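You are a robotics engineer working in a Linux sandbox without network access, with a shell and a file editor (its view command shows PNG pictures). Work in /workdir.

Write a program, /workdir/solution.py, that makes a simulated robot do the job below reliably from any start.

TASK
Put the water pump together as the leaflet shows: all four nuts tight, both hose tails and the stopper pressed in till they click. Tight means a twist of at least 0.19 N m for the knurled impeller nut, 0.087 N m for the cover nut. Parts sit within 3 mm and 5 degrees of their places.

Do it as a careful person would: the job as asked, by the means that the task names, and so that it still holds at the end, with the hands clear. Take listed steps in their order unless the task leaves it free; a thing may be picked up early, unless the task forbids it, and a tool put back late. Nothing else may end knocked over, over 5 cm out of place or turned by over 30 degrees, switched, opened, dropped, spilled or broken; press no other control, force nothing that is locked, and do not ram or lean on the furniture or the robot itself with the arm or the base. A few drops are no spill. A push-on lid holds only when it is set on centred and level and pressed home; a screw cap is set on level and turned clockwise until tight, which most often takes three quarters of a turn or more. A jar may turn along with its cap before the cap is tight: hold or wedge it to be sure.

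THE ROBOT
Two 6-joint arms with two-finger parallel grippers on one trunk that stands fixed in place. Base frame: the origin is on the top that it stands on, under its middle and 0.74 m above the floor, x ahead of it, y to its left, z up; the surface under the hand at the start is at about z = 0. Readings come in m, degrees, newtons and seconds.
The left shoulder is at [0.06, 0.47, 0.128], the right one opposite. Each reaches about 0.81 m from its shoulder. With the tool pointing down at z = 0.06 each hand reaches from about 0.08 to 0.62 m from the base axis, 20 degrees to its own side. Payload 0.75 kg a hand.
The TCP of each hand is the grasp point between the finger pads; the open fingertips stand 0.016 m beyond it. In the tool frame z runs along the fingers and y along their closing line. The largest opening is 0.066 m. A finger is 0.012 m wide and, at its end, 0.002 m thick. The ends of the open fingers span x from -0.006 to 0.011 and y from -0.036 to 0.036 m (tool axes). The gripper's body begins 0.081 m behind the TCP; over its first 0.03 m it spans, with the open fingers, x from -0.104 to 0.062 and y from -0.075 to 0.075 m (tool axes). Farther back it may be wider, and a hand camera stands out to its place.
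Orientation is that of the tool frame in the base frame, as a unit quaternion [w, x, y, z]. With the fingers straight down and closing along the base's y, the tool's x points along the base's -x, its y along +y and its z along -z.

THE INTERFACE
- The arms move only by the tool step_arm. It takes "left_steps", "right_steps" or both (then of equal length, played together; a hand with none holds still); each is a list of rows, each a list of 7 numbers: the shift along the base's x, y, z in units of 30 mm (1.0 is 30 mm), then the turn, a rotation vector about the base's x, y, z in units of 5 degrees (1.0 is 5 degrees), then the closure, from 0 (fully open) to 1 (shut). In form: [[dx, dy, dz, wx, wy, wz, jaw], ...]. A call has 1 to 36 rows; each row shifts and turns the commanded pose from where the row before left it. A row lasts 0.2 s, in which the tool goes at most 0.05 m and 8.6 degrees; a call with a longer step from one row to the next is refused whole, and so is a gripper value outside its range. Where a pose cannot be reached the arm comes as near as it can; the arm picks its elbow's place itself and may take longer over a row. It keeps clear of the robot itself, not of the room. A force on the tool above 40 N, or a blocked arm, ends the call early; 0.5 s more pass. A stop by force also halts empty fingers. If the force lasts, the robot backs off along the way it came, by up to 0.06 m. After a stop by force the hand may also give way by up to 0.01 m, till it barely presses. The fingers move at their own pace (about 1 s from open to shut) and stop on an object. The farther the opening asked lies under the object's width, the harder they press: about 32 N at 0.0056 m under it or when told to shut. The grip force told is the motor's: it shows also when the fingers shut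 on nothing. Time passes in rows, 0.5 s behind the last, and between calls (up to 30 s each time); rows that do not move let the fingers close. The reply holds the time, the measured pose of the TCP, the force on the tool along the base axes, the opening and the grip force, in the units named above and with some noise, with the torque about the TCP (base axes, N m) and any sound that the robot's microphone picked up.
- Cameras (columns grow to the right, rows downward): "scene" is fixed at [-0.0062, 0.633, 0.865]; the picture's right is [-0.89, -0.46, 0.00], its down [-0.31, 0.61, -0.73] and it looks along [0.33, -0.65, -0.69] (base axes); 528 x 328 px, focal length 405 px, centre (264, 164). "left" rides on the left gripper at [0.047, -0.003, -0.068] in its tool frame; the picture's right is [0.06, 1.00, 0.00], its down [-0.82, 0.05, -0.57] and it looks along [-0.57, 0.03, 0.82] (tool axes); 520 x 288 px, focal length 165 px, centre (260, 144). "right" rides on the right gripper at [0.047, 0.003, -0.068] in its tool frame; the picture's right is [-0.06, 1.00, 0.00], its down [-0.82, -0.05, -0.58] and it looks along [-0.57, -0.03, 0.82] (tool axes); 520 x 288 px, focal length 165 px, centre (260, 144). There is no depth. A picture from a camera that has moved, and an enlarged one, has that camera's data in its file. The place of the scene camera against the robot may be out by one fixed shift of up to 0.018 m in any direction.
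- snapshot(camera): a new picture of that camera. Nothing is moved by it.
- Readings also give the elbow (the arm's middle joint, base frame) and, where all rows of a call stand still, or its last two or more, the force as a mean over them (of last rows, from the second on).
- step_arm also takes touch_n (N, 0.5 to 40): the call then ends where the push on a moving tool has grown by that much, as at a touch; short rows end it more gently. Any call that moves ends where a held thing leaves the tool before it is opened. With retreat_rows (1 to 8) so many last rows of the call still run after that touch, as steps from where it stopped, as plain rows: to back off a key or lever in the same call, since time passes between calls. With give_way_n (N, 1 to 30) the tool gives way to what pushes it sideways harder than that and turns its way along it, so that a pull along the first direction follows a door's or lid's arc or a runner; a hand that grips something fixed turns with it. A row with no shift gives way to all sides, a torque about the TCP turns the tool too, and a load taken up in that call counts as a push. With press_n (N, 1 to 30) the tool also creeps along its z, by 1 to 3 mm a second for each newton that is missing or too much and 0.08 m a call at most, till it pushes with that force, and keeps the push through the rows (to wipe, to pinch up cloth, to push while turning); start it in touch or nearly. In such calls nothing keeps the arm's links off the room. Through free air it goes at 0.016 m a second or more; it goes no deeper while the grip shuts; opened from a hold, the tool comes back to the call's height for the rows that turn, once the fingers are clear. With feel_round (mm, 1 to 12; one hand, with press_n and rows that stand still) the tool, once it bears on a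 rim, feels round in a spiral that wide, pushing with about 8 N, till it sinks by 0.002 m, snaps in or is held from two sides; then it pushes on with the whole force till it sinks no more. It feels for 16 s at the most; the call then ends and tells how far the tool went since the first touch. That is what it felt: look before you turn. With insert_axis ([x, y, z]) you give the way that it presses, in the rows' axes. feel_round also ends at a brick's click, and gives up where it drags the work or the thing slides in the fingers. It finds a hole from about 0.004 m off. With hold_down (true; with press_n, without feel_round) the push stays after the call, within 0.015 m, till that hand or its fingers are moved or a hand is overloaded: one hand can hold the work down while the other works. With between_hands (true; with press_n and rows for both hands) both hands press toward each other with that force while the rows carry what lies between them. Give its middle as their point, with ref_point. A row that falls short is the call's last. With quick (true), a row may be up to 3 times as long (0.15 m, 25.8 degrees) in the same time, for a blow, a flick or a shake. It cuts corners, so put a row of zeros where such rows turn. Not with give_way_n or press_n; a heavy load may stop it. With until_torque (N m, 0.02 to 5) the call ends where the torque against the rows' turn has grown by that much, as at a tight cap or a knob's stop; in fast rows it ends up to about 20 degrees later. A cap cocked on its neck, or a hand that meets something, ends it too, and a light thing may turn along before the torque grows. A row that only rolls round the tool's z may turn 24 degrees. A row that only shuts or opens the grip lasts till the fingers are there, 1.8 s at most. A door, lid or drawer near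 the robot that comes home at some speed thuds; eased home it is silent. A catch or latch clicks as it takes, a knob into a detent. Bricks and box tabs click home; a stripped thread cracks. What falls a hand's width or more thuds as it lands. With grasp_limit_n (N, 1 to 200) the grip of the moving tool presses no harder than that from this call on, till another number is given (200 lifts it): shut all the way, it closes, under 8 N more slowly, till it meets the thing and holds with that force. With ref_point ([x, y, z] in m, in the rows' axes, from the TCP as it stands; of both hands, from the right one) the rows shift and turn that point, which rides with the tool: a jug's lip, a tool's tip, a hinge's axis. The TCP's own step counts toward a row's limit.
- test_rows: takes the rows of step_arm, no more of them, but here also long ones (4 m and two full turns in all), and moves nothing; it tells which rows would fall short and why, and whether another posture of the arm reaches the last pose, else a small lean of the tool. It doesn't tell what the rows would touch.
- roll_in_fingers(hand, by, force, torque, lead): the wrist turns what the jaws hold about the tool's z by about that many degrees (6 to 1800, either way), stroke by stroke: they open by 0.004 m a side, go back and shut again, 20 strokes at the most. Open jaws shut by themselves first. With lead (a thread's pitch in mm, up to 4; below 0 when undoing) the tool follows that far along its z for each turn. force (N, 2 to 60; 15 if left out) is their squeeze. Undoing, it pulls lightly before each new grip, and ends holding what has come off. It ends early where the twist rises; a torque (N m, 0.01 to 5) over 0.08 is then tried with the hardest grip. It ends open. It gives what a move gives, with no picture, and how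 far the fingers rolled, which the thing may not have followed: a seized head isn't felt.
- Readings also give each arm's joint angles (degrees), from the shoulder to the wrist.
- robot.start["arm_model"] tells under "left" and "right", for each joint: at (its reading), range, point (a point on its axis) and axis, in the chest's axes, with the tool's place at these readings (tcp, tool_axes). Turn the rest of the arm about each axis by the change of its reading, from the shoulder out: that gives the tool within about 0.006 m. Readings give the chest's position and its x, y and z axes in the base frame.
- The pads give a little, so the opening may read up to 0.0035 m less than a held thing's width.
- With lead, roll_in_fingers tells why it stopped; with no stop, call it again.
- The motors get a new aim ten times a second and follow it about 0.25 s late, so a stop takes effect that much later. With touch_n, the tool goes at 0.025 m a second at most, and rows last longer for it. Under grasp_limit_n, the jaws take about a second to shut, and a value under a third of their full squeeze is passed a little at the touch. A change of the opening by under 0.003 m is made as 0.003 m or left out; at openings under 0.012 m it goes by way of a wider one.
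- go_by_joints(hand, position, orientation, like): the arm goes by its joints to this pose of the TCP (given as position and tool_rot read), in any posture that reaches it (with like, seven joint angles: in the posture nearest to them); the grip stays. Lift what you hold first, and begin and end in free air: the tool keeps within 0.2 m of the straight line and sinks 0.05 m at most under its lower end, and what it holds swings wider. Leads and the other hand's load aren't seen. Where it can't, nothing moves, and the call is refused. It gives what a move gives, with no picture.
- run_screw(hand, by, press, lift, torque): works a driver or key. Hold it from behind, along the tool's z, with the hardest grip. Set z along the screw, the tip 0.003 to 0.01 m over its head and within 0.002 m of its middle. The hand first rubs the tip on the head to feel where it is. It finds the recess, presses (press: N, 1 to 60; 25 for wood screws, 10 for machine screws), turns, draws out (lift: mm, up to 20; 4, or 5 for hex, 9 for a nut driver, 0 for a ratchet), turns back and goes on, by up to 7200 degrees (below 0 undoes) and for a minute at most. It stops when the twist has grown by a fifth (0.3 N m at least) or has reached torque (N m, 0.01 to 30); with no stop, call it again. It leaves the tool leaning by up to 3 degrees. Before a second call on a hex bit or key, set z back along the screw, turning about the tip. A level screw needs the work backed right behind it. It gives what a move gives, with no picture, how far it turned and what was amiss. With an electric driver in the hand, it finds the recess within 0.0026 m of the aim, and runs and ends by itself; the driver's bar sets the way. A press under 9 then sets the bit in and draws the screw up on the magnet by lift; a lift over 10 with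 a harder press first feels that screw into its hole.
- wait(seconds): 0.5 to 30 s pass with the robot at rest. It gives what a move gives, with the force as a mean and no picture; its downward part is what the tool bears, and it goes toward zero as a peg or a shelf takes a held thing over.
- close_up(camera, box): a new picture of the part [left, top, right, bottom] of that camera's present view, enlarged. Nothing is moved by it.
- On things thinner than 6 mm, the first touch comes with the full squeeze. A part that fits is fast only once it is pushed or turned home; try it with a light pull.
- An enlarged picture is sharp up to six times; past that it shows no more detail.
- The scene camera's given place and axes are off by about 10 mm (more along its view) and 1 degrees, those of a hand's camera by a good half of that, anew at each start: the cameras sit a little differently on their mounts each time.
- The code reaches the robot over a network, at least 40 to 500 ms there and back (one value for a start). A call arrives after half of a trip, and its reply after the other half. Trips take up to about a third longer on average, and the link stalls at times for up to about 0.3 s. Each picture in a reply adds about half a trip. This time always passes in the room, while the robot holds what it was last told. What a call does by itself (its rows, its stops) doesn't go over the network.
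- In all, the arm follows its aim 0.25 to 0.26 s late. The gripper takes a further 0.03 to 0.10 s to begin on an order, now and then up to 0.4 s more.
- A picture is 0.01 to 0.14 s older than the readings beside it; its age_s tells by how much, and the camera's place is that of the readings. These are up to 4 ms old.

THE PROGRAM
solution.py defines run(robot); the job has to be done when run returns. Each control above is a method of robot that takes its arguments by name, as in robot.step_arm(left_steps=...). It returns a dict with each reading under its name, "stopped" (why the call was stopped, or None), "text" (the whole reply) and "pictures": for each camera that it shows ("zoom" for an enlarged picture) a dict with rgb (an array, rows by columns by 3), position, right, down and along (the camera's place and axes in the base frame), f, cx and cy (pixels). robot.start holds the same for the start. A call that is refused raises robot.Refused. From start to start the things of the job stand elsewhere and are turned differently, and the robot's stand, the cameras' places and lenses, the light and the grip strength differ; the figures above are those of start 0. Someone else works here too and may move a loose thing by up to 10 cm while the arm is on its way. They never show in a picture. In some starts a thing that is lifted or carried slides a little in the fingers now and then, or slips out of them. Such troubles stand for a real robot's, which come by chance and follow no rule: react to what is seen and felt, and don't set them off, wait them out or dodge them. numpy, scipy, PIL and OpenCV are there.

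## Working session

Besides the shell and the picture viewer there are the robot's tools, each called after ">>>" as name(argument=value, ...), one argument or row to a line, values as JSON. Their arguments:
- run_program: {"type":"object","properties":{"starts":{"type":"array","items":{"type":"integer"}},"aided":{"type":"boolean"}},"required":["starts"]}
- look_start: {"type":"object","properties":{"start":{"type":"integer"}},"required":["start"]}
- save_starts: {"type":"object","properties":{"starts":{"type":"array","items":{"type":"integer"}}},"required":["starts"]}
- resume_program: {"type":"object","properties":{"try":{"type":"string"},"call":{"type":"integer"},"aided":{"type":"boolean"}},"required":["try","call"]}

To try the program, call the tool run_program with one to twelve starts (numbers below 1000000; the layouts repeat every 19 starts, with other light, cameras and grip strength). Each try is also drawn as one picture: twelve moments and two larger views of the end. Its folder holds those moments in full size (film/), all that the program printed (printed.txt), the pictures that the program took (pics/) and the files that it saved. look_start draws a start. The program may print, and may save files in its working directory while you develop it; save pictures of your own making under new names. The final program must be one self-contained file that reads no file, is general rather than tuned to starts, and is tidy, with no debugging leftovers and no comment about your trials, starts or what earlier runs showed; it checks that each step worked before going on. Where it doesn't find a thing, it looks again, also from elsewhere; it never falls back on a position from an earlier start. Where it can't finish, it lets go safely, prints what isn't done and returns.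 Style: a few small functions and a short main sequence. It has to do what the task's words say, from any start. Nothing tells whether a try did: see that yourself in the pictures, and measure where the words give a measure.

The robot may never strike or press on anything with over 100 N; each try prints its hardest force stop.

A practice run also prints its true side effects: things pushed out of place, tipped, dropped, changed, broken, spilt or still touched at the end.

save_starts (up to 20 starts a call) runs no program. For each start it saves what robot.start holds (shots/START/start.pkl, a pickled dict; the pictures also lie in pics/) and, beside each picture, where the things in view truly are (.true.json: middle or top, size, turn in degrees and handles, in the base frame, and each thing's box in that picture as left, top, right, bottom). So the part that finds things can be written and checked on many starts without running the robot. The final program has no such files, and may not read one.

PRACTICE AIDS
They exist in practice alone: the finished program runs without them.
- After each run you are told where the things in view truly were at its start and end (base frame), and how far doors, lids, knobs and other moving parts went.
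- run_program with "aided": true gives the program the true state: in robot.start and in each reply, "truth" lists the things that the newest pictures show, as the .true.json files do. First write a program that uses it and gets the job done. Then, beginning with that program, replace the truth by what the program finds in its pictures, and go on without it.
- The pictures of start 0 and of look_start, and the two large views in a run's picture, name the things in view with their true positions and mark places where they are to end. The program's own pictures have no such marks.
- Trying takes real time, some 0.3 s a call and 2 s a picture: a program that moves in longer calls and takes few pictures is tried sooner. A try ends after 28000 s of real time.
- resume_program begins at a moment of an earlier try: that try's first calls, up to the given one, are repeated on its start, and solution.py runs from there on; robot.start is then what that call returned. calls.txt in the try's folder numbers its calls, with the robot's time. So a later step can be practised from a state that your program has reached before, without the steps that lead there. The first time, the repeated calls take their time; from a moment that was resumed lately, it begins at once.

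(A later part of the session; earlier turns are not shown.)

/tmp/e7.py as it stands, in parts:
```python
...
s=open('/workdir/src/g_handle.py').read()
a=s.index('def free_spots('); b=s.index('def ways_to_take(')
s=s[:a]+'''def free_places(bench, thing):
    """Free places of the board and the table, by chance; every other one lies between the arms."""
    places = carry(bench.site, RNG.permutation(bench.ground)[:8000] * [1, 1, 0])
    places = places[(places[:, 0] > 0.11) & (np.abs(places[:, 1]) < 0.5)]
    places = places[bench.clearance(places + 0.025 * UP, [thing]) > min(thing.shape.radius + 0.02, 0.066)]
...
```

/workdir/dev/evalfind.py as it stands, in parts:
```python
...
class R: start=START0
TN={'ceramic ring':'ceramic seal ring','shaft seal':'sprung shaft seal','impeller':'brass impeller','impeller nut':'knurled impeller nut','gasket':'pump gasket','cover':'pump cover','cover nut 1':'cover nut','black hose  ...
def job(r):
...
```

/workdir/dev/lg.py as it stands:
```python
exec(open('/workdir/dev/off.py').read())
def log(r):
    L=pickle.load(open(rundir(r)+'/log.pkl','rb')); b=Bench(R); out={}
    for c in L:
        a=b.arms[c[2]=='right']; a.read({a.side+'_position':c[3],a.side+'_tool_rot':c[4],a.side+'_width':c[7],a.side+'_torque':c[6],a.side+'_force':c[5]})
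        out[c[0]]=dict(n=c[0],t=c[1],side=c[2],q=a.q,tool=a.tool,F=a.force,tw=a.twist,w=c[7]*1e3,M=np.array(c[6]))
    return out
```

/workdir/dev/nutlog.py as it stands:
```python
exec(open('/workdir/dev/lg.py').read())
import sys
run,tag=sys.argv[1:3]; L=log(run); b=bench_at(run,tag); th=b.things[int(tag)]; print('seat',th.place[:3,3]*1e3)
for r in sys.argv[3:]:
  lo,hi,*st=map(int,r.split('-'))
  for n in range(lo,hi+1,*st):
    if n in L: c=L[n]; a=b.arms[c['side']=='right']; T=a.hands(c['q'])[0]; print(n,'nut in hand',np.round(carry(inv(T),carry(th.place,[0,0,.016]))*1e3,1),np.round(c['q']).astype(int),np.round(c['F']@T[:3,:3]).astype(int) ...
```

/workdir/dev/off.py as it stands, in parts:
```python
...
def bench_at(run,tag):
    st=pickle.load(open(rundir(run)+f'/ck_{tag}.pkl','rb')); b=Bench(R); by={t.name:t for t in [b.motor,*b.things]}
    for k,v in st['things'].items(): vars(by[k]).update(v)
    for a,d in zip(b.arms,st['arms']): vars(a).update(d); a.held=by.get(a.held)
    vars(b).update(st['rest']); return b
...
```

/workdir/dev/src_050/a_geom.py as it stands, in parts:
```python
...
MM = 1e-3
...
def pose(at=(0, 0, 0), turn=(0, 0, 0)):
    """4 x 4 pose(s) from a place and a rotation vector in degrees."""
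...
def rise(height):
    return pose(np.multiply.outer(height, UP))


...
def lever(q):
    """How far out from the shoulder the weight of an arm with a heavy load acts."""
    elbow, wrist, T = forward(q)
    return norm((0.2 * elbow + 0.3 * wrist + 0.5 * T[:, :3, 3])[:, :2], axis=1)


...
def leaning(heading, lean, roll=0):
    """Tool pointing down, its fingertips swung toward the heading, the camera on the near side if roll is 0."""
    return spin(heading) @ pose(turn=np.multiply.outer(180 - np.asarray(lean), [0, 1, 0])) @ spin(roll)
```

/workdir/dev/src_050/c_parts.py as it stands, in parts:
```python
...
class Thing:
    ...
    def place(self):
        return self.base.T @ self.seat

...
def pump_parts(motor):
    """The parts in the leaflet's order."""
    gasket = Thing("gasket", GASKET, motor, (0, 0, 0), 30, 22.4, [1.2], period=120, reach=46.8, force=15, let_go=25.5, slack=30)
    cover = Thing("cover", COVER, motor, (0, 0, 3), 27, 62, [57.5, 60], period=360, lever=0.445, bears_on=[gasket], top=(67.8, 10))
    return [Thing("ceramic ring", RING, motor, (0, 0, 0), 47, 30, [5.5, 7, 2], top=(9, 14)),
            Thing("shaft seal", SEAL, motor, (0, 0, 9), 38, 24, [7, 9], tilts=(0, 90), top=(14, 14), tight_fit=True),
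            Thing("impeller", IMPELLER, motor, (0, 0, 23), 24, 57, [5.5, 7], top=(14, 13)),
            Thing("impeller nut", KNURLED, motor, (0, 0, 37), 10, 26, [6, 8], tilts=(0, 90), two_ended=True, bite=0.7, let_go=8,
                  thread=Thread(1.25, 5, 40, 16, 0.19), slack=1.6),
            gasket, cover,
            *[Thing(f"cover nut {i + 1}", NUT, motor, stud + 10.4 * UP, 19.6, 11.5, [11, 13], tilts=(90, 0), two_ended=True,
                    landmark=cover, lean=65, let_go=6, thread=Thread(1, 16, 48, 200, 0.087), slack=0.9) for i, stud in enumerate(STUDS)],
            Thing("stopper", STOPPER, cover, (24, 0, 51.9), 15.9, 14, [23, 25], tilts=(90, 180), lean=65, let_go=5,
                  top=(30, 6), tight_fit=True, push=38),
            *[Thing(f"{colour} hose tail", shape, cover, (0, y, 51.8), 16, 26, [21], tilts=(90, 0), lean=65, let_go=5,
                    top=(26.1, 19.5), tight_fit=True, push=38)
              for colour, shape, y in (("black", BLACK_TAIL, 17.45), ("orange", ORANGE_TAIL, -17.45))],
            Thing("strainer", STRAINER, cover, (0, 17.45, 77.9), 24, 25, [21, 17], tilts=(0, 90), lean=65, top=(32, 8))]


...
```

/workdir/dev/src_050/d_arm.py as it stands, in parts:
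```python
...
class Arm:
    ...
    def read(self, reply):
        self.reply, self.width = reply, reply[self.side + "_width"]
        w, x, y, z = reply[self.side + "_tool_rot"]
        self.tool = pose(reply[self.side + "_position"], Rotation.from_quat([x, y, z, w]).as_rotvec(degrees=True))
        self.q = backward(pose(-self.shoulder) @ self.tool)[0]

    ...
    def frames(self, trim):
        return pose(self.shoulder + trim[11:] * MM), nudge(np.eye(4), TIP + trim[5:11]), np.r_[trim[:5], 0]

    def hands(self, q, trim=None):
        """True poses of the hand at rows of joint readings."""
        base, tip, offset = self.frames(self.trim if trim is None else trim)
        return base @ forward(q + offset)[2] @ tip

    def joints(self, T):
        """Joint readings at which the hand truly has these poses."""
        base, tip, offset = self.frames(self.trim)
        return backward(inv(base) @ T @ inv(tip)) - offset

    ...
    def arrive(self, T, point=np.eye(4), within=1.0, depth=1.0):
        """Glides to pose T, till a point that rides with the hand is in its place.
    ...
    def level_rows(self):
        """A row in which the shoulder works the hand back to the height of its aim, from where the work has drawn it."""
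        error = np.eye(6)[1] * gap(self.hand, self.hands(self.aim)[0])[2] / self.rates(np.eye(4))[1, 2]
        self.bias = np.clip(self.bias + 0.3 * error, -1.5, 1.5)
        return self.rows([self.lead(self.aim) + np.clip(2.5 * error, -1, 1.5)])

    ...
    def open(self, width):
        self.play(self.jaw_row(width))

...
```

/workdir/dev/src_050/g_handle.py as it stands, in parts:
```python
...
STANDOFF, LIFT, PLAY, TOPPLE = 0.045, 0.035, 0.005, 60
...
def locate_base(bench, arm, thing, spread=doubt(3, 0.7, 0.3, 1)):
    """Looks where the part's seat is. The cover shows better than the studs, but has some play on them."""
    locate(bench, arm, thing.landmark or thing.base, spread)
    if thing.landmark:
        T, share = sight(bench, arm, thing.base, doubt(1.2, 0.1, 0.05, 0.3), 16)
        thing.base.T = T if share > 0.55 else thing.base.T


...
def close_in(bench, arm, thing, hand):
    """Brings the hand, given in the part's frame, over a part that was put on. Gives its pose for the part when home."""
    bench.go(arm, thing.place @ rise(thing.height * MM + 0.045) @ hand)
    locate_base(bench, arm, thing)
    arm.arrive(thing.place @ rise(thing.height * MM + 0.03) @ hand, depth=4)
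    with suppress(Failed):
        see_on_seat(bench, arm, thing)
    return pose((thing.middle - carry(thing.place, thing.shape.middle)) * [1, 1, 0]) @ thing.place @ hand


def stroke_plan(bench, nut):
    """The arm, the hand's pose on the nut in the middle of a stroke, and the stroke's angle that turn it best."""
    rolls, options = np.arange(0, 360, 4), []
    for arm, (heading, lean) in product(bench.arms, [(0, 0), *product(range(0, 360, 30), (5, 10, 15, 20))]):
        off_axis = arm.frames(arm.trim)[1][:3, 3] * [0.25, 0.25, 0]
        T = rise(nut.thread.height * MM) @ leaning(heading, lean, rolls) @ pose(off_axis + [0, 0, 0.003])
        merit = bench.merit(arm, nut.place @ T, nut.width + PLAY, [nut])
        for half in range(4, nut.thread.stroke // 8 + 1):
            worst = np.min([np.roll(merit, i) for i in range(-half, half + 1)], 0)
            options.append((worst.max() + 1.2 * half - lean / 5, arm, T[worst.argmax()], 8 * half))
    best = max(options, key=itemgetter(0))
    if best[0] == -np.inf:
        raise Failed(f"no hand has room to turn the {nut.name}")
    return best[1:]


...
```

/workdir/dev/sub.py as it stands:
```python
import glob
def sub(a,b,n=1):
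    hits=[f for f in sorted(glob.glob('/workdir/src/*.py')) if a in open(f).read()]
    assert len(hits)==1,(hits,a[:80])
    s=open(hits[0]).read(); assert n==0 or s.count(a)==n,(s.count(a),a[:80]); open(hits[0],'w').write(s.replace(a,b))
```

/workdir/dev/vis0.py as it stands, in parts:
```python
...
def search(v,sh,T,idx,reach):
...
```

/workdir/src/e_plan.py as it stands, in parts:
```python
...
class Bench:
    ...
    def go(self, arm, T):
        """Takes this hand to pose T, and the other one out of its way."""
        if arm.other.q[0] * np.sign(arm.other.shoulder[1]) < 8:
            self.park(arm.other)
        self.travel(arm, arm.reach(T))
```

```bash
cd /workdir && export OMP_NUM_THREADS=1; python3 dev/nutlog.py 220 6 770-777 805-810 834-839 863-868 | cut -c1-110; python3 dev/nutlog.py 213 6 733-740 757-762 808-814| cut -c1-110; cat > /tmp/c8.py <<'E'
exec(open('/workdir/dev/lg.py').read())
import re
for d in sorted(glob.glob('/workdir/runs/052_*')+glob.glob('/workdir/runs/049_*')):
    r=d.split('/')[-1]; L=log(r); tr=open(d+'/trace.txt').read(); s=r[4:].replace('start','')
    for i in (1,2,3):
        m=list(re.finditer(r'(\d+) +stroke_plan cover nut %d (\w+) lean (\d+) stroke (\d+)'%i,tr)); 
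        if not m: continue
        n=int(m[0][1]); C=[L[k] for k in range(n+18,n+48) if k in L]; z=np.array([c['tool'][2,3] for c in C])*1e3
        s+=f" | {m[0][2][0]}{m[0][3]:>2}/{m[0][4]} q{C[5]['q'][1]:3.0f}{C[5]['q'][2]:4.0f} lev{lever(C[5]['q'])[0]*1e3:.0f} dz{np.median(np.abs(np.diff(z))):.1f} x{len(m)}"
    print(s)
E
python3 /tmp/c8.py
```

```text
seat [328.01   5.41 146.73]
770 nut in hand [ 0.7  0.5 -0.7] [-54  54  24 -17 100 -34] [-3 -1 -1] w 9.6 tw 0.07
771 nut in hand [ 0.5  0.6 -0.7] [-54  54  25 -17 100 -34] [ -8  -9 -11] w 9.6 tw 0.12
772 nut in hand [ 1.   0.6 -1.5] [-54  54  25 -18 100 -34] [-12 -11 -12] w 9.8 tw 0.09
773 nut in hand [-0.1  0.7  0.2] [-54  54  24 -17 100 -34] [-10 -10 -13] w 9.4 tw 0.08
774 nut in hand [ 1.  -0.1 -3. ] [-54  54  24 -17 100 -34] [14  9  1] w 10.1 tw 0.08
775 nut in hand [ 1.9 -0.2 -5.5] [-54  54  25 -17 100 -34] [-14 -10  -7] w 10.6 tw 0.08
776 nut in hand [ 0.7  0.2 -1.5] [-54  54  25 -17 100 -34] [-10  -7  -3] w 9.6 tw 0.09
777 nut in hand [0.9 0.5 4.4] [-54  54  24 -17 101 -48] [-6 -8 -4] w 0.0 tw 0.01
805 nut in hand [ 1.1  1.5 -6.7] [-54  55  24 -17 101 -58] [3 8 6] w 18.0 tw 0.00
806 nut in hand [ 1.8  1.8 -8.5] [-54  55  24 -17 100 -58] [ -9 -17  -4] w 18.0 tw -0.02
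807 nut in hand [-0.   1.8 -1.1] [-54  54  24 -17 101 -58] [ -7 -11  -5] w 18.0 tw 0.04
808 nut in hand [-0.1  1.   1.7] [-54  54  23 -17 101 -34] [-7 -7 -4] w 18.0 tw 0.02
809 nut in hand [ 2.  -0.4 -8.2] [-54  55  23 -17 101 -35] [15  9  5] w 12.0 tw 0.16
810 nut in hand [0.3 0.8 4.3] [-54  54  23 -17 101 -34] [-4 -3  1] w 0.0 tw 0.06
834 nut in hand [-1.2  1.3  1.3] [-54  54  24 -17 100 -57] [-3 -7 -3] w 18.0 tw 0.02
835 nut in hand [ 1.9  2.  -7.6] [-54  55  24 -17 100 -58] [ -9 -16  -5] w 18.0 tw 0.01
836 nut in hand [-0.6  1.4 -1.4] [-54  54  24 -17 100 -58] [-4 -8 -4] w 18.0 tw 0.02
837 nut in hand [-0.9  0.7  2.7] [-54  54  23 -17 101 -34] [9 7 5] w 18.0 tw 0.02
838 nut in hand [ 0.8 -0.4 -8.5] [-54  55  24 -17 101 -34] [16 11  2] w 12.2 tw 0.15
839 nut in hand [-2.4  2.2  8.5] [-54  53  23 -17 101 -34] [-11  -9  -5] w 0.0 tw -0.00
863 nut in hand [-0.2  0.8  0.9] [-54  54  23 -17 101 -34] [11  9  5] w 18.7 tw 0.04
864 nut in hand [ 0.7  0.1 -3. ] [-54  54  24 -17 100 -35] [15 10  1] w 11.0 tw 0.15
865 nut in hand [-0.  -0.2 -4.9] [-54  54  24 -17 101 -34] [8 5 0] w 11.5 tw 0.16
866 nut in hand [-2.4  0.6  0.2] [-54  54  23 -18 101 -74] [-1 -2  0] w 9.4 tw 0.02
867 nut in hand [-2.2  0.6  0.1] [-54  54  24 -17 101 -66] [1 3 0] w 9.1 tw 0.28
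868 nut in hand [-0.3  1.8  4.1] [-54  54  23 -17 101 -74] [ -1  -4 -12] w 0.0 tw 0.06
seat [384.43   3.24 147.34]
733 nut in hand [-1.1 -0.2 -2.4] [-47  54  25 -23  95 -30] [15  8  3] w 11.2 tw 0.04
734 nut in hand [-1.6  0.3 -1.1] [-47  54  24 -23  96 -30] [-13 -10  -8] w 10.4 tw 0.08
735 nut in hand [-1.   0.2 -0.3] [-47  54  24 -23  95 -30] [-13 -10 -12] w 10.3 tw 0.09
736 nut in hand [ 0.   0.  -1.2] [-47  54  25 -23  95 -30] [-16 -13 -10] w 10.4 tw 0.11
737 nut in hand [ 0.2  0.1 -1.1] [-47  54  24 -23  95 -30] [-14 -11 -10] w 10.3 tw 0.07
738 nut in hand [-0.4 -0.2 -2.8] [-47  54  24 -23  95 -30] [-8 -5 -8] w 10.8 tw 0.12
739 nut in hand [-0.4 -0.1 -1. ] [-47  54  25 -23  95 -30] [-2 -2 -4] w 10.3 tw 0.06
740 nut in hand [ 1.4 -2.7  5. ] [-47  54  24 -23  96 -30] [13  8  5] w 0.0 tw -0.06
759 nut in hand [-2.6  5.3 16.8] [-47  58  14 -23 102 -56] [-13 -17  -3] w 26.8 tw 0.00
760 nut in hand [-8.6 14.9 40.6] [-47  57  10 -23 104 -57] [ 8 13  2] w 26.8 tw -0.03
761 nut in hand [-8.3  8.7 28.7] [-47  55  16 -23 101 -56] [-6 -7 -2] w 26.8 tw -0.01
762 nut in hand [-3.5  6.4 14. ] [-47  57  16 -23 101 -56] [-13 -18  -4] w 26.8 tw 0.04
808 nut in hand [-0.3  0.2 -2.7] [-47  54  25 -23  95 -54] [ 6 11  5] w 18.6 tw -0.05
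809 nut in hand [-0.5  0.7  1.2] [-47  54  25 -23  95 -30] [13  9  4] w 18.6 tw 0.02
810 nut in hand [ 1.1 -1.1 -6. ] [-47  55  25 -23  95 -30] [12  5 -1] w 12.0 tw 0.13
811 nut in hand [-0.3 -0.8 -5.5] [-47  54  25 -22  95 -30] [-15  -9  -1] w 11.8 tw 0.11
812 nut in hand [-0.1 -0.7 -4.6] [-47  54  25 -23  95 -30] [-17 -13  -3] w 11.2 tw 0.09
813 nut in hand [-1.3 -0.3 -1.7] [-47  54  25 -22  95 -30] [ 1  1 -1] w 10.3 tw 0.08
814 nut in hand [0.3 0.8 3.8] [-47  54  24 -23  96 -30] [ 4  2 -4] w 0.0 tw 0.03
103 | r20/48 q 43  44 lev463 dz0.3 x1 | l20/48 q 22  78 lev376 dz0.1 x1 | r15/48 q 24  74 lev385 dz0.1 x1
105 | r10/48 q 54  23 lev474 dz1.0 x1 | l20/48 q 34  59 lev442 dz0.1 x1 | r15/48 q 21  78 lev367 dz0.1 x1
106 | l15/48 q 54  24 lev485 dz1.4 x4 | l15/48 q 22  75 lev384 dz0.1 x1 | r20/48 q 21  78 lev377 dz0.1 x1
107 | r10/48 q 49  33 lev454 dz0.5 x1 | r15/48 q 50  32 lev459 dz0.3 x1 | r20/48 q 13  89 lev335 dz0.1 x1
108 | l10/48 q 47  36 lev452 dz0.7 x1 | l20/48 q 12  90 lev332 dz0.2 x1 | l15/48 q 48  34 lev455 dz0.5 x1
109
110 | r15/48 q 52  27 lev473 dz1.3 x1 | l20/48 q 32  62 lev441 dz0.1 x1 | r15/48 q 19  80 lev364 dz0.1 x1
111 | l15/48 q 54  25 lev478 dz1.7 x1 | l15/48 q 20  79 lev368 dz0.1 x1 | r20/48 q 35  58 lev447 dz0.2 x1
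113 | l20/40 q 45  42 lev466 dz0.4 x1 | l15/48 q 24  74 lev385 dz0.1 x1 | r15/48 q 25  72 lev385 dz0.1 x1
115 | l10/48 q 52  27 lev472 dz1.2 x1 | l15/48 q 19  80 lev362 dz0.1 x1 | l15/48 q 53  26 lev470 dz1.6 x1
119 | l15/48 q 53  25 lev475 dz0.9 x1 | l15/48 q 20  79 lev365 dz0.1 x1 | r20/48 q 35  58 lev445 dz0.2 x1
120 | r15/48 q 51  30 lev476 dz0.6 x1 | l20/48 q 21  79 lev379 dz0.1 x1 | r15/48 q 23  74 lev384 dz0.1 x1
212 | l15/48 q 47  36 lev467 dz1.0 x1 | l20/48 q 16  85 lev357 dz0.1 x1 | r15/48 q 38  53 lev449 dz0.4 x1
213 | l20/48 q 42  50 lev460 dz5.4 x7 | l20/48 q 24  74 lev396 dz0.2 x1 | r15/48 q 29  66 lev409 dz0.1 x1
214 | l15/48 q 49  33 lev469 dz0.8 x1 | l15/48 q 20  78 lev367 dz0.1 x1 | r20/48 q 34  59 lev443 dz0.2 x1
215 | r15/48 q 46  38 lev469 dz0.4 x1 | l15/48 q 24  74 lev387 dz0.1 x1 | r15/48 q 23  74 lev384 dz0.1 x1
216 | l10/48 q 52  28 lev472 dz0.9 x2 | l20/48 q 19  82 lev367 dz0.2 x1 | r15/48 q 20  78 lev370 dz0.1 x1
217 | r20/48 q 44  43 lev466 dz0.3 x1 | l20/48 q 21  78 lev375 dz0.1 x1 | r20/48 q 21  79 lev379 dz0.2 x1
218 | l15/48 q 40  49 lev416 dz0.1 x1 | l15/48 q  6  97 lev288 dz0.0 x1 | l15/48 q 33  60 lev394 dz0.1 x1
220 | l15/48 q 54  24 lev485 dz1.3 x8 | l20/48 q 19  80 lev376 dz0.2 x1 | r15/48 q 24  74 lev383 dz0.1 x1
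223 | l15/48 q 44  43 lev445 dz0.3 x1 | l15/48 q 16  85 lev341 dz0.1 x1 | l15/48 q 46  40 lev449 dz0.2 x1
224 | r15/48 q 52  28 lev472 dz1.0 x1 | l20/48 q 33  60 lev442 dz0.2 x1 | r15/48 q 19  80 lev364 dz0.1 x1
230 | r10/48 q 35  56 lev406 dz0.1 x1 | r15/48 q 29  65 lev386 dz0.1 x1 | r15/48 q  4  98 lev285 dz0.1 x1
249 | r10/48 q 35  56 lev404 dz0.1 x1 | r10/48 q 30  63 lev388 dz0.1 x1 | r20/48 q  2 101 lev280 dz0.1 x1
```

```bash
cd /workdir && export OMP_NUM_THREADS=1; cat > /tmp/c9.py <<'E'
exec(open('/workdir/dev/lg.py').read())
import re,sys
E=[]
for d in sum((sorted(glob.glob(f'/workdir/runs/{p}_*')) for p in sys.argv[1:]),[]):
    r=d.split('/')[-1]; L=log(r); tr=open(d+'/trace.txt').read()
    for m in re.finditer(r'(\d+) +stroke_plan cover nut (\d)',tr):
        b=bench_at(r,str(5+int(m[2]))); th=b.things[5+int(m[2])]; end=re.search(r'(\d+) +(tighten|!! (play|turn|arrive))',tr[m.end():]); 
        arr=re.findall(r'(\d+) +arrive',tr[m.end():m.end()+end.start()])
        if len(arr)<2: continue
        C=[L[k] for k in range(int(arr[1])+1,int(end[1])+1) if k in L]; a=b.arms[C[0]['side']=='right']
        e=[(a.hands(c['q'])[0][2,3]-th.place[2,3])*1e3-13 for c in C]
        E+=[(C[i]['q'][2],e[i],e[i+1],C[i+1]['w']) for i in range(len(e)-1)]
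E=np.array(E)
for lo,hi in((15,26),(26,30),(30,36),(36,45),(45,60),(60,120)):
    S=E[(E[:,0]>=lo)&(E[:,0]<hi)&(E[:,3]<14)]; print(lo,hi,len(S),'slips',(S[:,3]<5).sum(),'e',np.percentile(S[:,2],[1,10,50,90,99]).round(1),' '.join(f"{a}:{s[:,2].mean():.1f}±{s[:,2].std():.1f}({len(s)})" for a in range(-7,6,2) if len(s:=S[abs(S[:,1]-a)<1])))
E
python3 /tmp/c9.py 048 049 052
```

```text
15 26 312 slips 9 e [-5.3 -2.2  0.6  2.9  7.3] -5:4.1±3.9(7) -3:-0.7±2.4(29) -1:-0.1±1.8(84) 1:0.9±2.0(126) 3:1.2±1.9(56) 5:-1.9±2.4(8)
26 30 216 slips 0 e [-3.7 -1.2  0.7  2.5  3.8] -5:-1.5±1.3(2) -3:-0.6±2.0(9) -1:0.2±1.3(48) 1:1.0±1.3(122) 3:0.8±1.7(33) 5:-3.8±1.8(2)
30 36 302 slips 0 e [-2.2 -0.8  0.9  2.5  3.8] -3:-0.8±1.0(5) -1:-0.0±1.2(69) 1:1.0±1.0(168) 3:1.8±1.4(58) 5:-0.1±0.2(2)
36 45 351 slips 0 e [-1.1 -0.2  1.2  2.6  3.4] -3:0.4±0.0(1) -1:-0.1±0.8(52) 1:1.1±0.8(209) 3:2.1±0.8(88) 5:1.0±0.0(1)
45 60 496 slips 0 e [-2.3 -1.3 -0.   1.1  1.9] -3:-2.1±0.3(20) -1:-0.5±0.6(245) 1:0.6±0.6(227) 3:2.0±0.4(4)
60 120 2039 slips 0 e [-1.4 -0.6  0.3  1.3  2. ] -1:-0.4±0.4(683) 1:0.7±0.5(1337) 3:2.0±0.3(19)
```

```bash
cd /workdir && export OMP_NUM_THREADS=1; cat > /tmp/c10.py <<'E'
exec(open('/workdir/dev/off.py').read())
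for r in ('052_start213','052_start220','049_start105','052_start216'):
  bench=bench_at(r,'6'); nut=bench.things[6]; rolls=np.arange(0,360,4); print(r)
  for arm,depth in product(bench.arms,(3,5.5)):
    s=''
    for lean in (10,15,20,25,30):
      options=[]
      for heading in range(0,360,15):
        off_axis = arm.frames(arm.trim)[1][:3, 3] * [0.25, 0.25, 0]
        T = rise(nut.thread.height * MM) @ leaning(heading, lean, rolls) @ pose(off_axis + [0, 0, depth*MM])
        merit = bench.merit(arm, nut.place @ T, nut.width + PLAY, [nut])
        for half in range(4, nut.thread.stroke // 8 + 1):
            worst = np.min([np.roll(merit, i) for i in range(-half, half + 1)], 0)
            options.append((worst.max() + 1.2 * half - lean / 5, heading, arm.joints(nut.place@T[worst.argmax()])[0], 8 * half))
      o=max(options,key=itemgetter(0))
      if o[0]>-99: s+=f" | {lean}: {o[0]:.1f} h{o[1]} e{o[2][2]:.0f} r{o[2][5]:.0f} s{o[3]}"
    if s: print('  ',arm.side[0],depth,s)
E
python3 /tmp/c10.py
```

```text
052_start213
   l 3  | 15: -1.8 h255 e28 r-54 s32 | 20: 0.6 h240 e25 r-54 s48 | 25: 0.5 h240 e31 r-51 s48 | 30: -0.1 h240 e36 r-52 s48
   l 5.5  | 15: -3.4 h240 e18 r-60 s32 | 20: 0.4 h240 e26 r-54 s48 | 25: 0.3 h240 e31 r-51 s48 | 30: -0.5 h240 e36 r-52 s48
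   r 3  | 15: -1.5 h105 e26 r59 s32 | 20: 0.3 h120 e22 r59 s48 | 25: 0.6 h120 e28 r57 s48 | 30: -0.1 h120 e34 r54 s48
   r 5.5  | 20: -0.4 h120 e23 r59 s40 | 25: 0.3 h120 e29 r57 s48 | 30: -0.5 h120 e34 r54 s48
052_start220
   l 3  | 10: 1.9 h210 e25 r-59 s40 | 15: 2.3 h210 e25 r-58 s48 | 20: 2.1 h225 e38 r-57 s48 | 25: 1.2 h225 e41 r-59 s48 | 30: 0.2 h240 e54 r-52 s48
   l 5.5  | 10: 1.7 h210 e26 r-59 s40 | 15: 2.0 h225 e35 r-55 s48 | 20: 1.9 h225 e38 r-57 s48 | 25: 1.1 h225 e41 r-55 s48 | 30: -0.1 h225 e43 r-60 s48
   r 3  | 10: 1.3 h135 e25 r62 s40 | 15: 2.2 h135 e29 r65 s48 | 20: 2.0 h135 e32 r63 s48 | 25: 1.1 h120 e47 r61 s48 | 30: 0.2 h120 e51 r58 s48
   r 5.5  | 10: 0.6 h135 e26 r66 s32 | 15: 1.6 h135 e29 r61 s48 | 20: 1.8 h135 e33 r63 s48 | 25: 0.9 h135 e36 r61 s48 | 30: -0.1 h120 e51 r58 s48
049_start105
   l 3  | 25: -5.2 h255 e19 r-62 s32 | 30: -2.8 h255 e30 r-58 s40
   l 5.5  | 25: -5.6 h255 e19 r-58 s32 | 30: -2.6 h255 e30 r-54 s40
   r 3  | 10: 1.1 h150 e24 r53 s40 | 15: 2.1 h135 e32 r54 s48 | 20: 1.8 h135 e34 r52 s48 | 25: 1.1 h135 e36 r50 s48 | 30: 0.2 h120 e50 r47 s48
   r 5.5  | 10: 0.3 h135 e32 r55 s32 | 15: 1.4 h135 e33 r53 s40 | 20: 1.7 h135 e35 r52 s48 | 25: 1.0 h135 e36 r50 s48 | 30: -0.1 h120 e50 r47 s48
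052_start216
   l 3  | 10: 2.4 h195 e33 r-63 s40 | 15: 2.8 h195 e32 r-62 s48 | 20: 2.2 h210 e41 r-62 s48 | 25: 1.3 h225 e52 r-56 s48 | 30: 0.3 h225 e55 r-61 s48
   l 5.5  | 10: 1.9 h195 e34 r-63 s40 | 15: 2.3 h195 e33 r-62 s48 | 20: 2.1 h210 e41 r-62 s48 | 25: 1.2 h225 e52 r-56 s48 | 30: 0.1 h210 e45 r115 s48
   r 3  | 10: 2.6 h165 e34 r64 s48 | 15: 2.8 h165 e33 r63 s48 | 20: 2.2 h150 e42 r63 s48 | 25: 1.3 h135 e53 r61 s48 | 30: 0.3 h135 e55 r62 s48
   r 5.5  | 10: 2.1 h165 e35 r64 s40 | 15: 2.5 h165 e33 r63 s48 | 20: 2.1 h150 e42 r63 s48 | 25: 1.2 h135 e53 r57 s48 | 30: 0.1 h150 e44 r-117 s48
```

```bash
cd /workdir && python3 - <<'E'
exec(open('/workdir/dev/sub.py').read())
sub('''and the stroke's angle that turn it best."""''','''and the stroke's angle that turn it best.

    A stretched arm sways; where that cannot be helped, it grips deeper."""''')
sub('''*product(range(0, 360, 30), (5, 10, 15, 20))]):''','''*product(range(0, 360, 15), range(5, 26, 5))]):''')
sub('''        merit = bench.merit(arm, nut.place @ T, nut.width + PLAY, [nut])
''','''        stretch = (40 - arm.joints(nut.place @ T)[:, 2]).clip(0)
        T = rise(-stretch.clip(max=10) / 4 * MM) @ T
        merit = bench.merit(arm, nut.place @ T, nut.width + PLAY, [nut]) - stretch / 10
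''')
sub("np.clip(2.5 * error, -1, 1.5)","np.clip(2.5 * error, -0.6, 1.5)")
sub('''    bench.go(arm, thing.place @ rise(thing.height * MM + 0.045) @ hand)
    locate_base(bench, arm, thing)
    arm.arrive(thing.place @ rise(thing.height * MM + 0.03) @ hand, depth=4)
''','''    bench.go(arm, thing.place @ rise(thing.height * MM + 0.03) @ hand @ rise(-0.015))
    locate_base(bench, arm, thing)
    arm.arrive(thing.place @ rise(thing.height * MM + 0.015) @ hand @ rise(-0.015), depth=4)
''')
E
awk '/#### cover nut 1/{f=1} /#### cover nut 2/{f=0} f' runs/052_start217/trace.txt | grep -E "plan|probe|sight|!!" | sed -E 's/ +/ /g; s/cover nut 1//; s/\[ /[/g' | cut -c1-120 | head -70
```

```text
 761 plan  0 right lean 29/0 tip [0. -1.5 9.2] open 30 RELAY [416.9 -238. 17.1]
 766 sight r  24 0.93 [0.7 1.2 0.2 0.8 0.1] true[-7 4 1] tilt 90/90
 768 sight r  24 0.92 [-0.2 -0.3 0.1 0.7 0.4] true[-6 4 1] tilt 90/90
 774 sight r  24 1.00 [-0. 0.1 0.3 0.6 -0. ] true[-6 5 0] tilt 90/90
 783 plan  0 right lean 45/45 tip [0. 0. 11.] open 24
 787 sight r  24 0.37 [1.6 0.3 -0.9 2.3 -48.8] true[-4 6 1] tilt 90/90
 788 sight r  72 0.58 [2.6 1.3 -1.6 7.3 0.1] true[-5 5 3] tilt 90/96
 790 sight r  24 0.61 [-0. -0.8 0.8 -1.7 -0.3] true[-5 6 2] tilt 90/95
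 803 sight r  24 0.75 [0.5 1.5 -0.5 -2. -31.2] true[-4 5 3] tilt 88/91
 807 sight r  24 0.70 [-0.1 0.1 -0. 0.1 0.5] true[-6 3 2] tilt 4/0
 808 sight r cover 24 0.72 [0. -0.1 -0. -0.2 0.1] true[-8 5 0] tilt 0/0
 809 sight r motor 16 0.85 [-0. 0. -0. 0. -0.] 
 823 probe r  [0.2 -0.3 0. ] False [0.8 0.2 -2. -0.4 0.9] F[-7. -6.8 2.9]
 836 probe r  [0.5 -1. 0. ] False [0.7 0.7 -2.3 0.1 0.8] F[-2.4 -4.5 9.5]
 850 probe r  [-0. 0.2 0. ] False [0.3 2.5 -2.1 -0. 0.9] F[-1. -4.2 10.8]
 859 probe r  [1.1 -1.4 0. ] False [2.3 0.1 -2.2 -0.6 0.6] F[2.9 1.7 9.2]
 871 probe r  [-0.6 1.2 0. ] False [0.4 2.3 -2.2 -0.3 0.7] F[-1.2 -2.5 6. ]
 875 sight r  24 0.67 [-0.1 -0. 0.1 -0.2 0.5] true[-6 3 1] tilt 4/0
 876 sight r cover 24 0.72 [0.1 0. 0. -0. 0.1] true[-8 5 0] tilt 0/0
 877 sight r motor 16 0.86 [-0.1 0. 0. 0. -0. ] 
 889 probe r  [0. 0.4 0. ] False [0.7 1.4 -2.2 -0.2 0.4] F[2.9 2.2 7.3]
 905 probe r  [-0.1 -0.5 0. ] False [1.2 0.8 -1.9 -0.1 1. ] F[-1.1 -4.5 6.1]
 916 probe r  [-0.8 0.5 0. ] False [-0. 2.5 -2.4 0.4 1. ] F[-1.8 -5.2 9. ]
 926 probe r  [0.8 -1. 0. ] False [1.2 0.4 -2.2 -0. 1. ] F[-2.5 -3.1 7.8]
 937 probe r  [0.5 -1.9 0. ] False [1. -1.2 -2.2 -0.5 1. ] F[-1.9 -3.4 6.9]
 941 sight r  24 0.69 [0. -0. 0. 0.1 0.1] true[-6 2 2] tilt 4/0
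 942 sight r cover 24 0.74 [-0.3 0.1 0.1 -0. -0. ] true[-8 5 -1] tilt 0/0
 943 sight r motor 16 0.84 [0. -0. 0. -0. -0.] 
 950 probe r  [0. -0.7 0. ] False [-0.2 0.2 -2.3 -0.2 0.5] F[2.4 0.9 8.9]
 960 probe r  [0.5 -1. 0. ] False [0.8 0.2 -2.3 0.2 0.9] F[-6.9 -8.5 6.9]
 970 probe r  [-0.3 0.5 -0. ] False [0.3 2.8 -2.3 -0. 1.2] F[-4.1 -6.4 7.2]
 982 probe r  [0.9 -2.5 0. ] False [1.7 -1.2 -2.4 -0.2 1.1] F[-7.1 -8.3 5.3]
1007 probe r  [-0.4 0.9 -0. ] False [0.4 2.7 -2.1 -0.1 1. ] F[-1. -3. 6.2]
1012 sight r  24 0.71 [-0. 0. 0. -0.1 0.2] true[-6 2 2] tilt 4/0
1013 sight r cover 24 0.71 [0.2 -0.1 -0.1 -0. -0. ] true[-8 5 0] tilt 0/0
1014 sight r motor 16 0.84 [0. 0. 0. -0. 0.] 
1022 probe r  [0.1 0.7 0. ] False [1.5 1.3 -2. -0.5 0.5] F[-1.6 -2.2 6.8]
1032 probe r  [-0.5 -0.8 0. ] False [-0.1 0.1 -2.2 -0. 0.9] F[-0.2 -1.6 8.8]
1047 probe r  [0.5 0.5 -0. ] False [1.7 1.7 -2. -0.4 0.6] F[-5. -6.5 4.1]
1058 probe r  [0.9 -2. 0. ] False [1. -1.2 -2.1 -0.2 0.5] F[1. 0.4 8.4]
1069 probe r  [0.8 -2. 0. ] False [1.3 -1.4 -2.1 -0.3 0.6] F[-3.9 -4.4 5.3]
1073 sight r  24 0.70 [0. -0. 0. 0. 0.3] true[-6 2 2] tilt 4/0
1074 sight r cover 24 0.76 [0. 0.1 -0. -0. -0. ] true[-8 5 0] tilt 0/0
1075 sight r motor 16 0.85 [-0. 0. 0. -0. -0.] 
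1085 probe r  [0.2 0.4 0. ] False [1.6 1.8 -2. -0.2 0.6] F[-2.8 -4.8 4.7]
1102 probe r  [0.3 -1.7 0. ] False [1.4 -0.2 -1.9 -0.1 0.7] F[1.1 -0.1 6.9]
1114 probe r  [-0.4 -0.1 0. ] False [0.4 1.4 -2.2 -0.1 0.7] F[-0.1 -3.2 10.1]
1123 probe r  [-0. -1.3 0. ] False [0.2 -0.8 -2.3 -0.5 0.7] F[-0.9 -2.5 6.4]
1138 sight r  24 0.73 [-0.1 0.2 -0.1 0.8 0.6] true[-6 2 2] tilt 4/1
1138 probe r  [-1. 1.6 0. ] True [-1.4 2.9 -7.1 -0.8 1.2] F[-5.3 -3.6 -0.1]
1146 sight r cover 24 0.79 [-0.1 0.1 0.1 0.1 0.1] true[-8 5 0] tilt 0/0
1147 sight r motor 16 0.70 [-0.1 -0.1 -0. 0. 0. ] 
1148 stroke_plan  right lean 20 stroke 48
1152 sight r cover 24 0.88 [-0.1 -0.1 0.2 0. 0. ] true[-8 5 -1] tilt 0/0
1153 sight r motor 16 0.90 [0. 0.1 -0. -0. 0. ] 
1268 sight r cover 24 0.83 [0.1 0.9 -0.3 0. 0. ] true[-8 5 0] tilt 0/0
1269 sight r motor 16 0.84 [0.2 -0.5 -0. 0. 0. ] 
```

```bash
cd /workdir && awk '/#### strainer/{f=1} f' runs/052_start230/trace.txt | grep -Ev "come_clear|CK|touch_down|line_up|arrive [lr] [0-9]" | sed -E 's/ +/ /g; s/ strainer//; s/\[ /[/g' | cut -c1-130 | head -90
```

```text
1187 ####
1187 plan 0 right lean 5/0 tip [4. 0. 21.] open 37 RELAY [317. -391.8 24.5]
1187 pick
1191 sight r 24 0.76 [-0.5 0.1 -0.5 -0. 0.6] true[4 0 -2] tilt 90/89
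1192 arrive r [0.5 0.9 1.4] x1
1193 sight r 24 0.82 [-0.1 0.1 0.1 -0. -0. ] true[4 0 -2] tilt 90/89
1195 arrive r [0.1 0.1 0.9] x2
1196 shut r 200 23.2
1198 sight r 24 0.92 [0.1 0.1 -0.4 -0. -0.1] true[3 0 -1] tilt 90/89
1198 set_down r
1202 arrive r [1.2 0.2 0.6] x1
1205 release r
1208 plan 0 right lean 31/60 tip [3.5 0. 19. ] open 37
1208 pick
1212 sight r 24 0.57 [-0.1 1.1 -0.5 -0.1 -0.2] true[6 2 1] tilt 90/90
1213 arrive r [0.1 0.6 1.4] x1
1214 sight r 24 0.71 [-0. 0.2 0.5 -0.2 -0.4] true[6 2 0] tilt 90/90
1216 arrive r [0.1 0.1 0.3] x2
1217 shut r 200 23.2
1219 sight r 24 0.87 [0.2 -0.1 -0.1 0. 0.1] true[5 2 0] tilt 90/90
1219 put_on r
1223 sight r 24 0.86 [0.1 0.2 0. 0.5 -0.2] true[4 2 0] tilt 0/0
1224 sight r cover 24 0.00 [0. 0. 0. 0. 0.] true[3 2 0] tilt 0/0
1225 sight r cover 72 0.29 [8.8 3.6 0.4 -0. 0.1] true[-6 -2 -1] tilt 0/0
1225 !! locate Failed('the cover is not where it should be')
1228 set_down r
1231 arrive r [0.2 1.2 0.1] x1
1234 release r
1237 sweep [328.2 -399.5 23.7]
1240 examine [326.7 -399.3] 745 2 0
1242 recognise [330.2 -397.6] 733 2 0.68 [327.9 -399.2 23.3] true[6 2 1] tilt 90/89
1242 plan 0.333 right lean 30/60 tip [3.5 0. 19. ] open 37
1242 pick
1246 sight r 24 0.63 [0.3 -0.2 0.3 0.4 0.8] true[6 2 1] tilt 90/90
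1247 arrive r [0.6 0.4 0.3] x1
1248 sight r 24 0.71 [-0. 0.5 0.1 -0.1 -0.1] true[6 2 0] tilt 90/90
1250 arrive r [-0.1 -0.3 0.6] x2
1251 shut r 200 23.2
1253 sight r 24 0.86 [-0.2 0.3 0. -0. -0. ] true[6 2 0] tilt 90/90
1253 put_on r
1257 sight r 24 0.79 [-0.1 -0.1 0. 0.3 -0. ] true[4 2 1] tilt 0/0
1258 sight r cover 24 0.00 [-0.5 0.4 0. -0. -0. ] true[4 1 0] tilt 0/0
1259 sight r cover 72 0.49 [8.5 7.2 0.9 -0.1 0. ] true[-5 -6 -1] tilt 0/0
1268 probe r [-0. -0.4 0. ] False [0.9 2.1 -2.2 0.2 1.6] F[-6.3 -5.8 4.8]
1280 probe r [-0.1 -1.4 0. ] False [1.9 1.1 -2.2 0.2 1.6] F[-5.4 -5. 6.6]
1292 probe r [0.1 0.7 -0. ] False [1.5 3.6 -2.1 -0.1 1.5] F[-5. -4.8 6.9]
1302 probe r [-0.3 -2.2 0. ] False [1. 1.1 -1.8 0.2 2.1] F[-7. -5.2 6.9]
1312 probe r [0.4 1.8 0. ] False [1.1 3.3 -1.9 -0.1 1.5] F[-6.2 -5. 4.2]
1316 sight r 24 0.88 [-0.3 -1.4 -0.2 -2.6 0.8] true[4 2 0] tilt 3/2
1317 sight r cover 24 0.00 [0. 0. 0. 0. 0.] true[-5 -6 -1] tilt 0/0
1318 sight r cover 72 0.45 [7. 9.4 0.8 -0. 0. ] true[-13 -15 -2] tilt 0/0
1327 sight r 24 0.89 [0.2 0.6 -0.5 1.4 -0.3] true[3 1 0] tilt 1/1
1327 probe r [-0.3 0.7 -0. ] True [0.6 3.1 -5.2 1.1 0.9] F[-3.5 -1.3 0.4]
1330 release r
1333 secure
1333 inspect
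1336 sight r cover 24 0.20 [-0.6 -2.5 0. 0. 0.1] true[-12 -13 -2] tilt 0/0
1337 sight r cover 72 0.31 [-17.6 -4.8 -0.6 0.2 0.3] true[5 -10 -1] tilt 0/0
1337 !! locate Failed('the cover is not where it should be')
1340 sight r cover 24 0.21 [-3.2 -2.9 0.1 0.1 0. ] true[-9 -12 -2] tilt 0/0
1341 sight r cover 72 0.41 [-9.7 -14. 1.8 -0. -0.7] true[-2 -1 -4] tilt 0/0
1342 !! see_on_seat Failed('the is not on the pump')
1345 sight r cover 24 0.35 [-3.7 -0.3 0. -0. -0.2] true[1 -1 -4] tilt 0/0
1346 sight r cover 72 0.55 [-5.9 -2.8 -3.1 -0.2 0.5] true[3 2 -1] tilt 0/0
1347 !! see_on_seat Failed('the is not on the pump')
1349 sight r cover 24 0.71 [-0.2 0.5 -0.5 0. -0.2] true[3 1 0] tilt 0/0
1350 !! see_on_seat Failed('the is not on the pump')
1350 !! inspect Failed('the is not on the pump')
1354 seek_on_pump 0
1357 sweep [325.4 -128.6 235.3]
1377 examine [389.9 66.8] 581 2 0
1382 recognise [396.8 61.1] 615 2 0.77 [393.3 68.1 25.3] true[3 2 0] tilt 90/90
1382 plan 0.667 left lean 1/30 tip [0. -1.5 16. ] open 40 RELAY [240. 4.9 24.5]
1382 pick
1386 sight l 24 0.86 [0.1 -0.2 -0.1 0.1 -0.1] true[3 2 0] tilt 90/90
1387 arrive l [-0.1 -1.6 1.7] x1
1388 sight l 24 0.82 [0.3 0.2 0.1 0. -0. ] true[2 2 0] tilt 90/90
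1391 arrive l [-0.2 0.4 0.1] x3
1392 shut l 200 31.2
1394 sight l 24 0.82 [-0.1 -0.5 -0.6 0.2 -0.4] true[2 2 0] tilt 90/90
1394 set_down l
1397 arrive l [0. -0.2 1.3] x1
1401 release l
1404 plan 0.667 right lean 45/44 tip [-2.8 0. 18.2] open 37
1404 pick
1410 sight r 24 0.78 [-1.5 1.5 0.3 -1. 1.9] true[4 1 -1] tilt 88/88
1411 arrive r [1.2 -0.4 0.7] x1
1412 sight r 24 0.77 [-0.1 0.1 0.3 0.2 0.4] true[4 0 -1] tilt 88/88
1414 arrive r [-0.3 0.2 -0.2] x2
1415 shut r 200 23.2
```

```bash
cd /workdir && ls && wc -l src/* && ls dev && ls tries 2>/dev/null | tail -30
```

```text
dev
pics
runs
shots
solution.py
src
start0
tab.py
  141 src/a_geom.py
  252 src/b_fit.py
  159 src/c_parts.py
  224 src/d_arm.py
  113 src/e_plan.py
  379 src/f_look.py
  428 src/g_handle.py
   79 src/h_main.py
 1775 total
armerr.pkl
armfit.py
build.py
collect.py
common.py
cornertest.py
dbg.py
drop.py
e1.py
e2.py
e3.py
e4.py
e5.py
e6.py
evalfind.py
fp.py
harness.py
lagfit.py
lg.py
m1.py
m2.py
m3.py
m4.py
m5.py
m6.py
m7.py
m8.py
m9.py
meas_cover.py
meas_fing.py
meas_motor.py
meas_parts.py
mk.sh
mont.py
mpics.py
nutlog.py
off.py
ov
pics.py
plan2.py
plan3.py
plantest.py
plot.py
repfind.py
routetest.py
selfcol.py
showlog.py
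smoke.py
src_046
src_047
src_047b
src_048
src_049
src_050
src_old
start0.py
sub.py
taketest.py
tightcheck.py
tools.py
tr
truths.pkl
vis0.py
xlib.py
```

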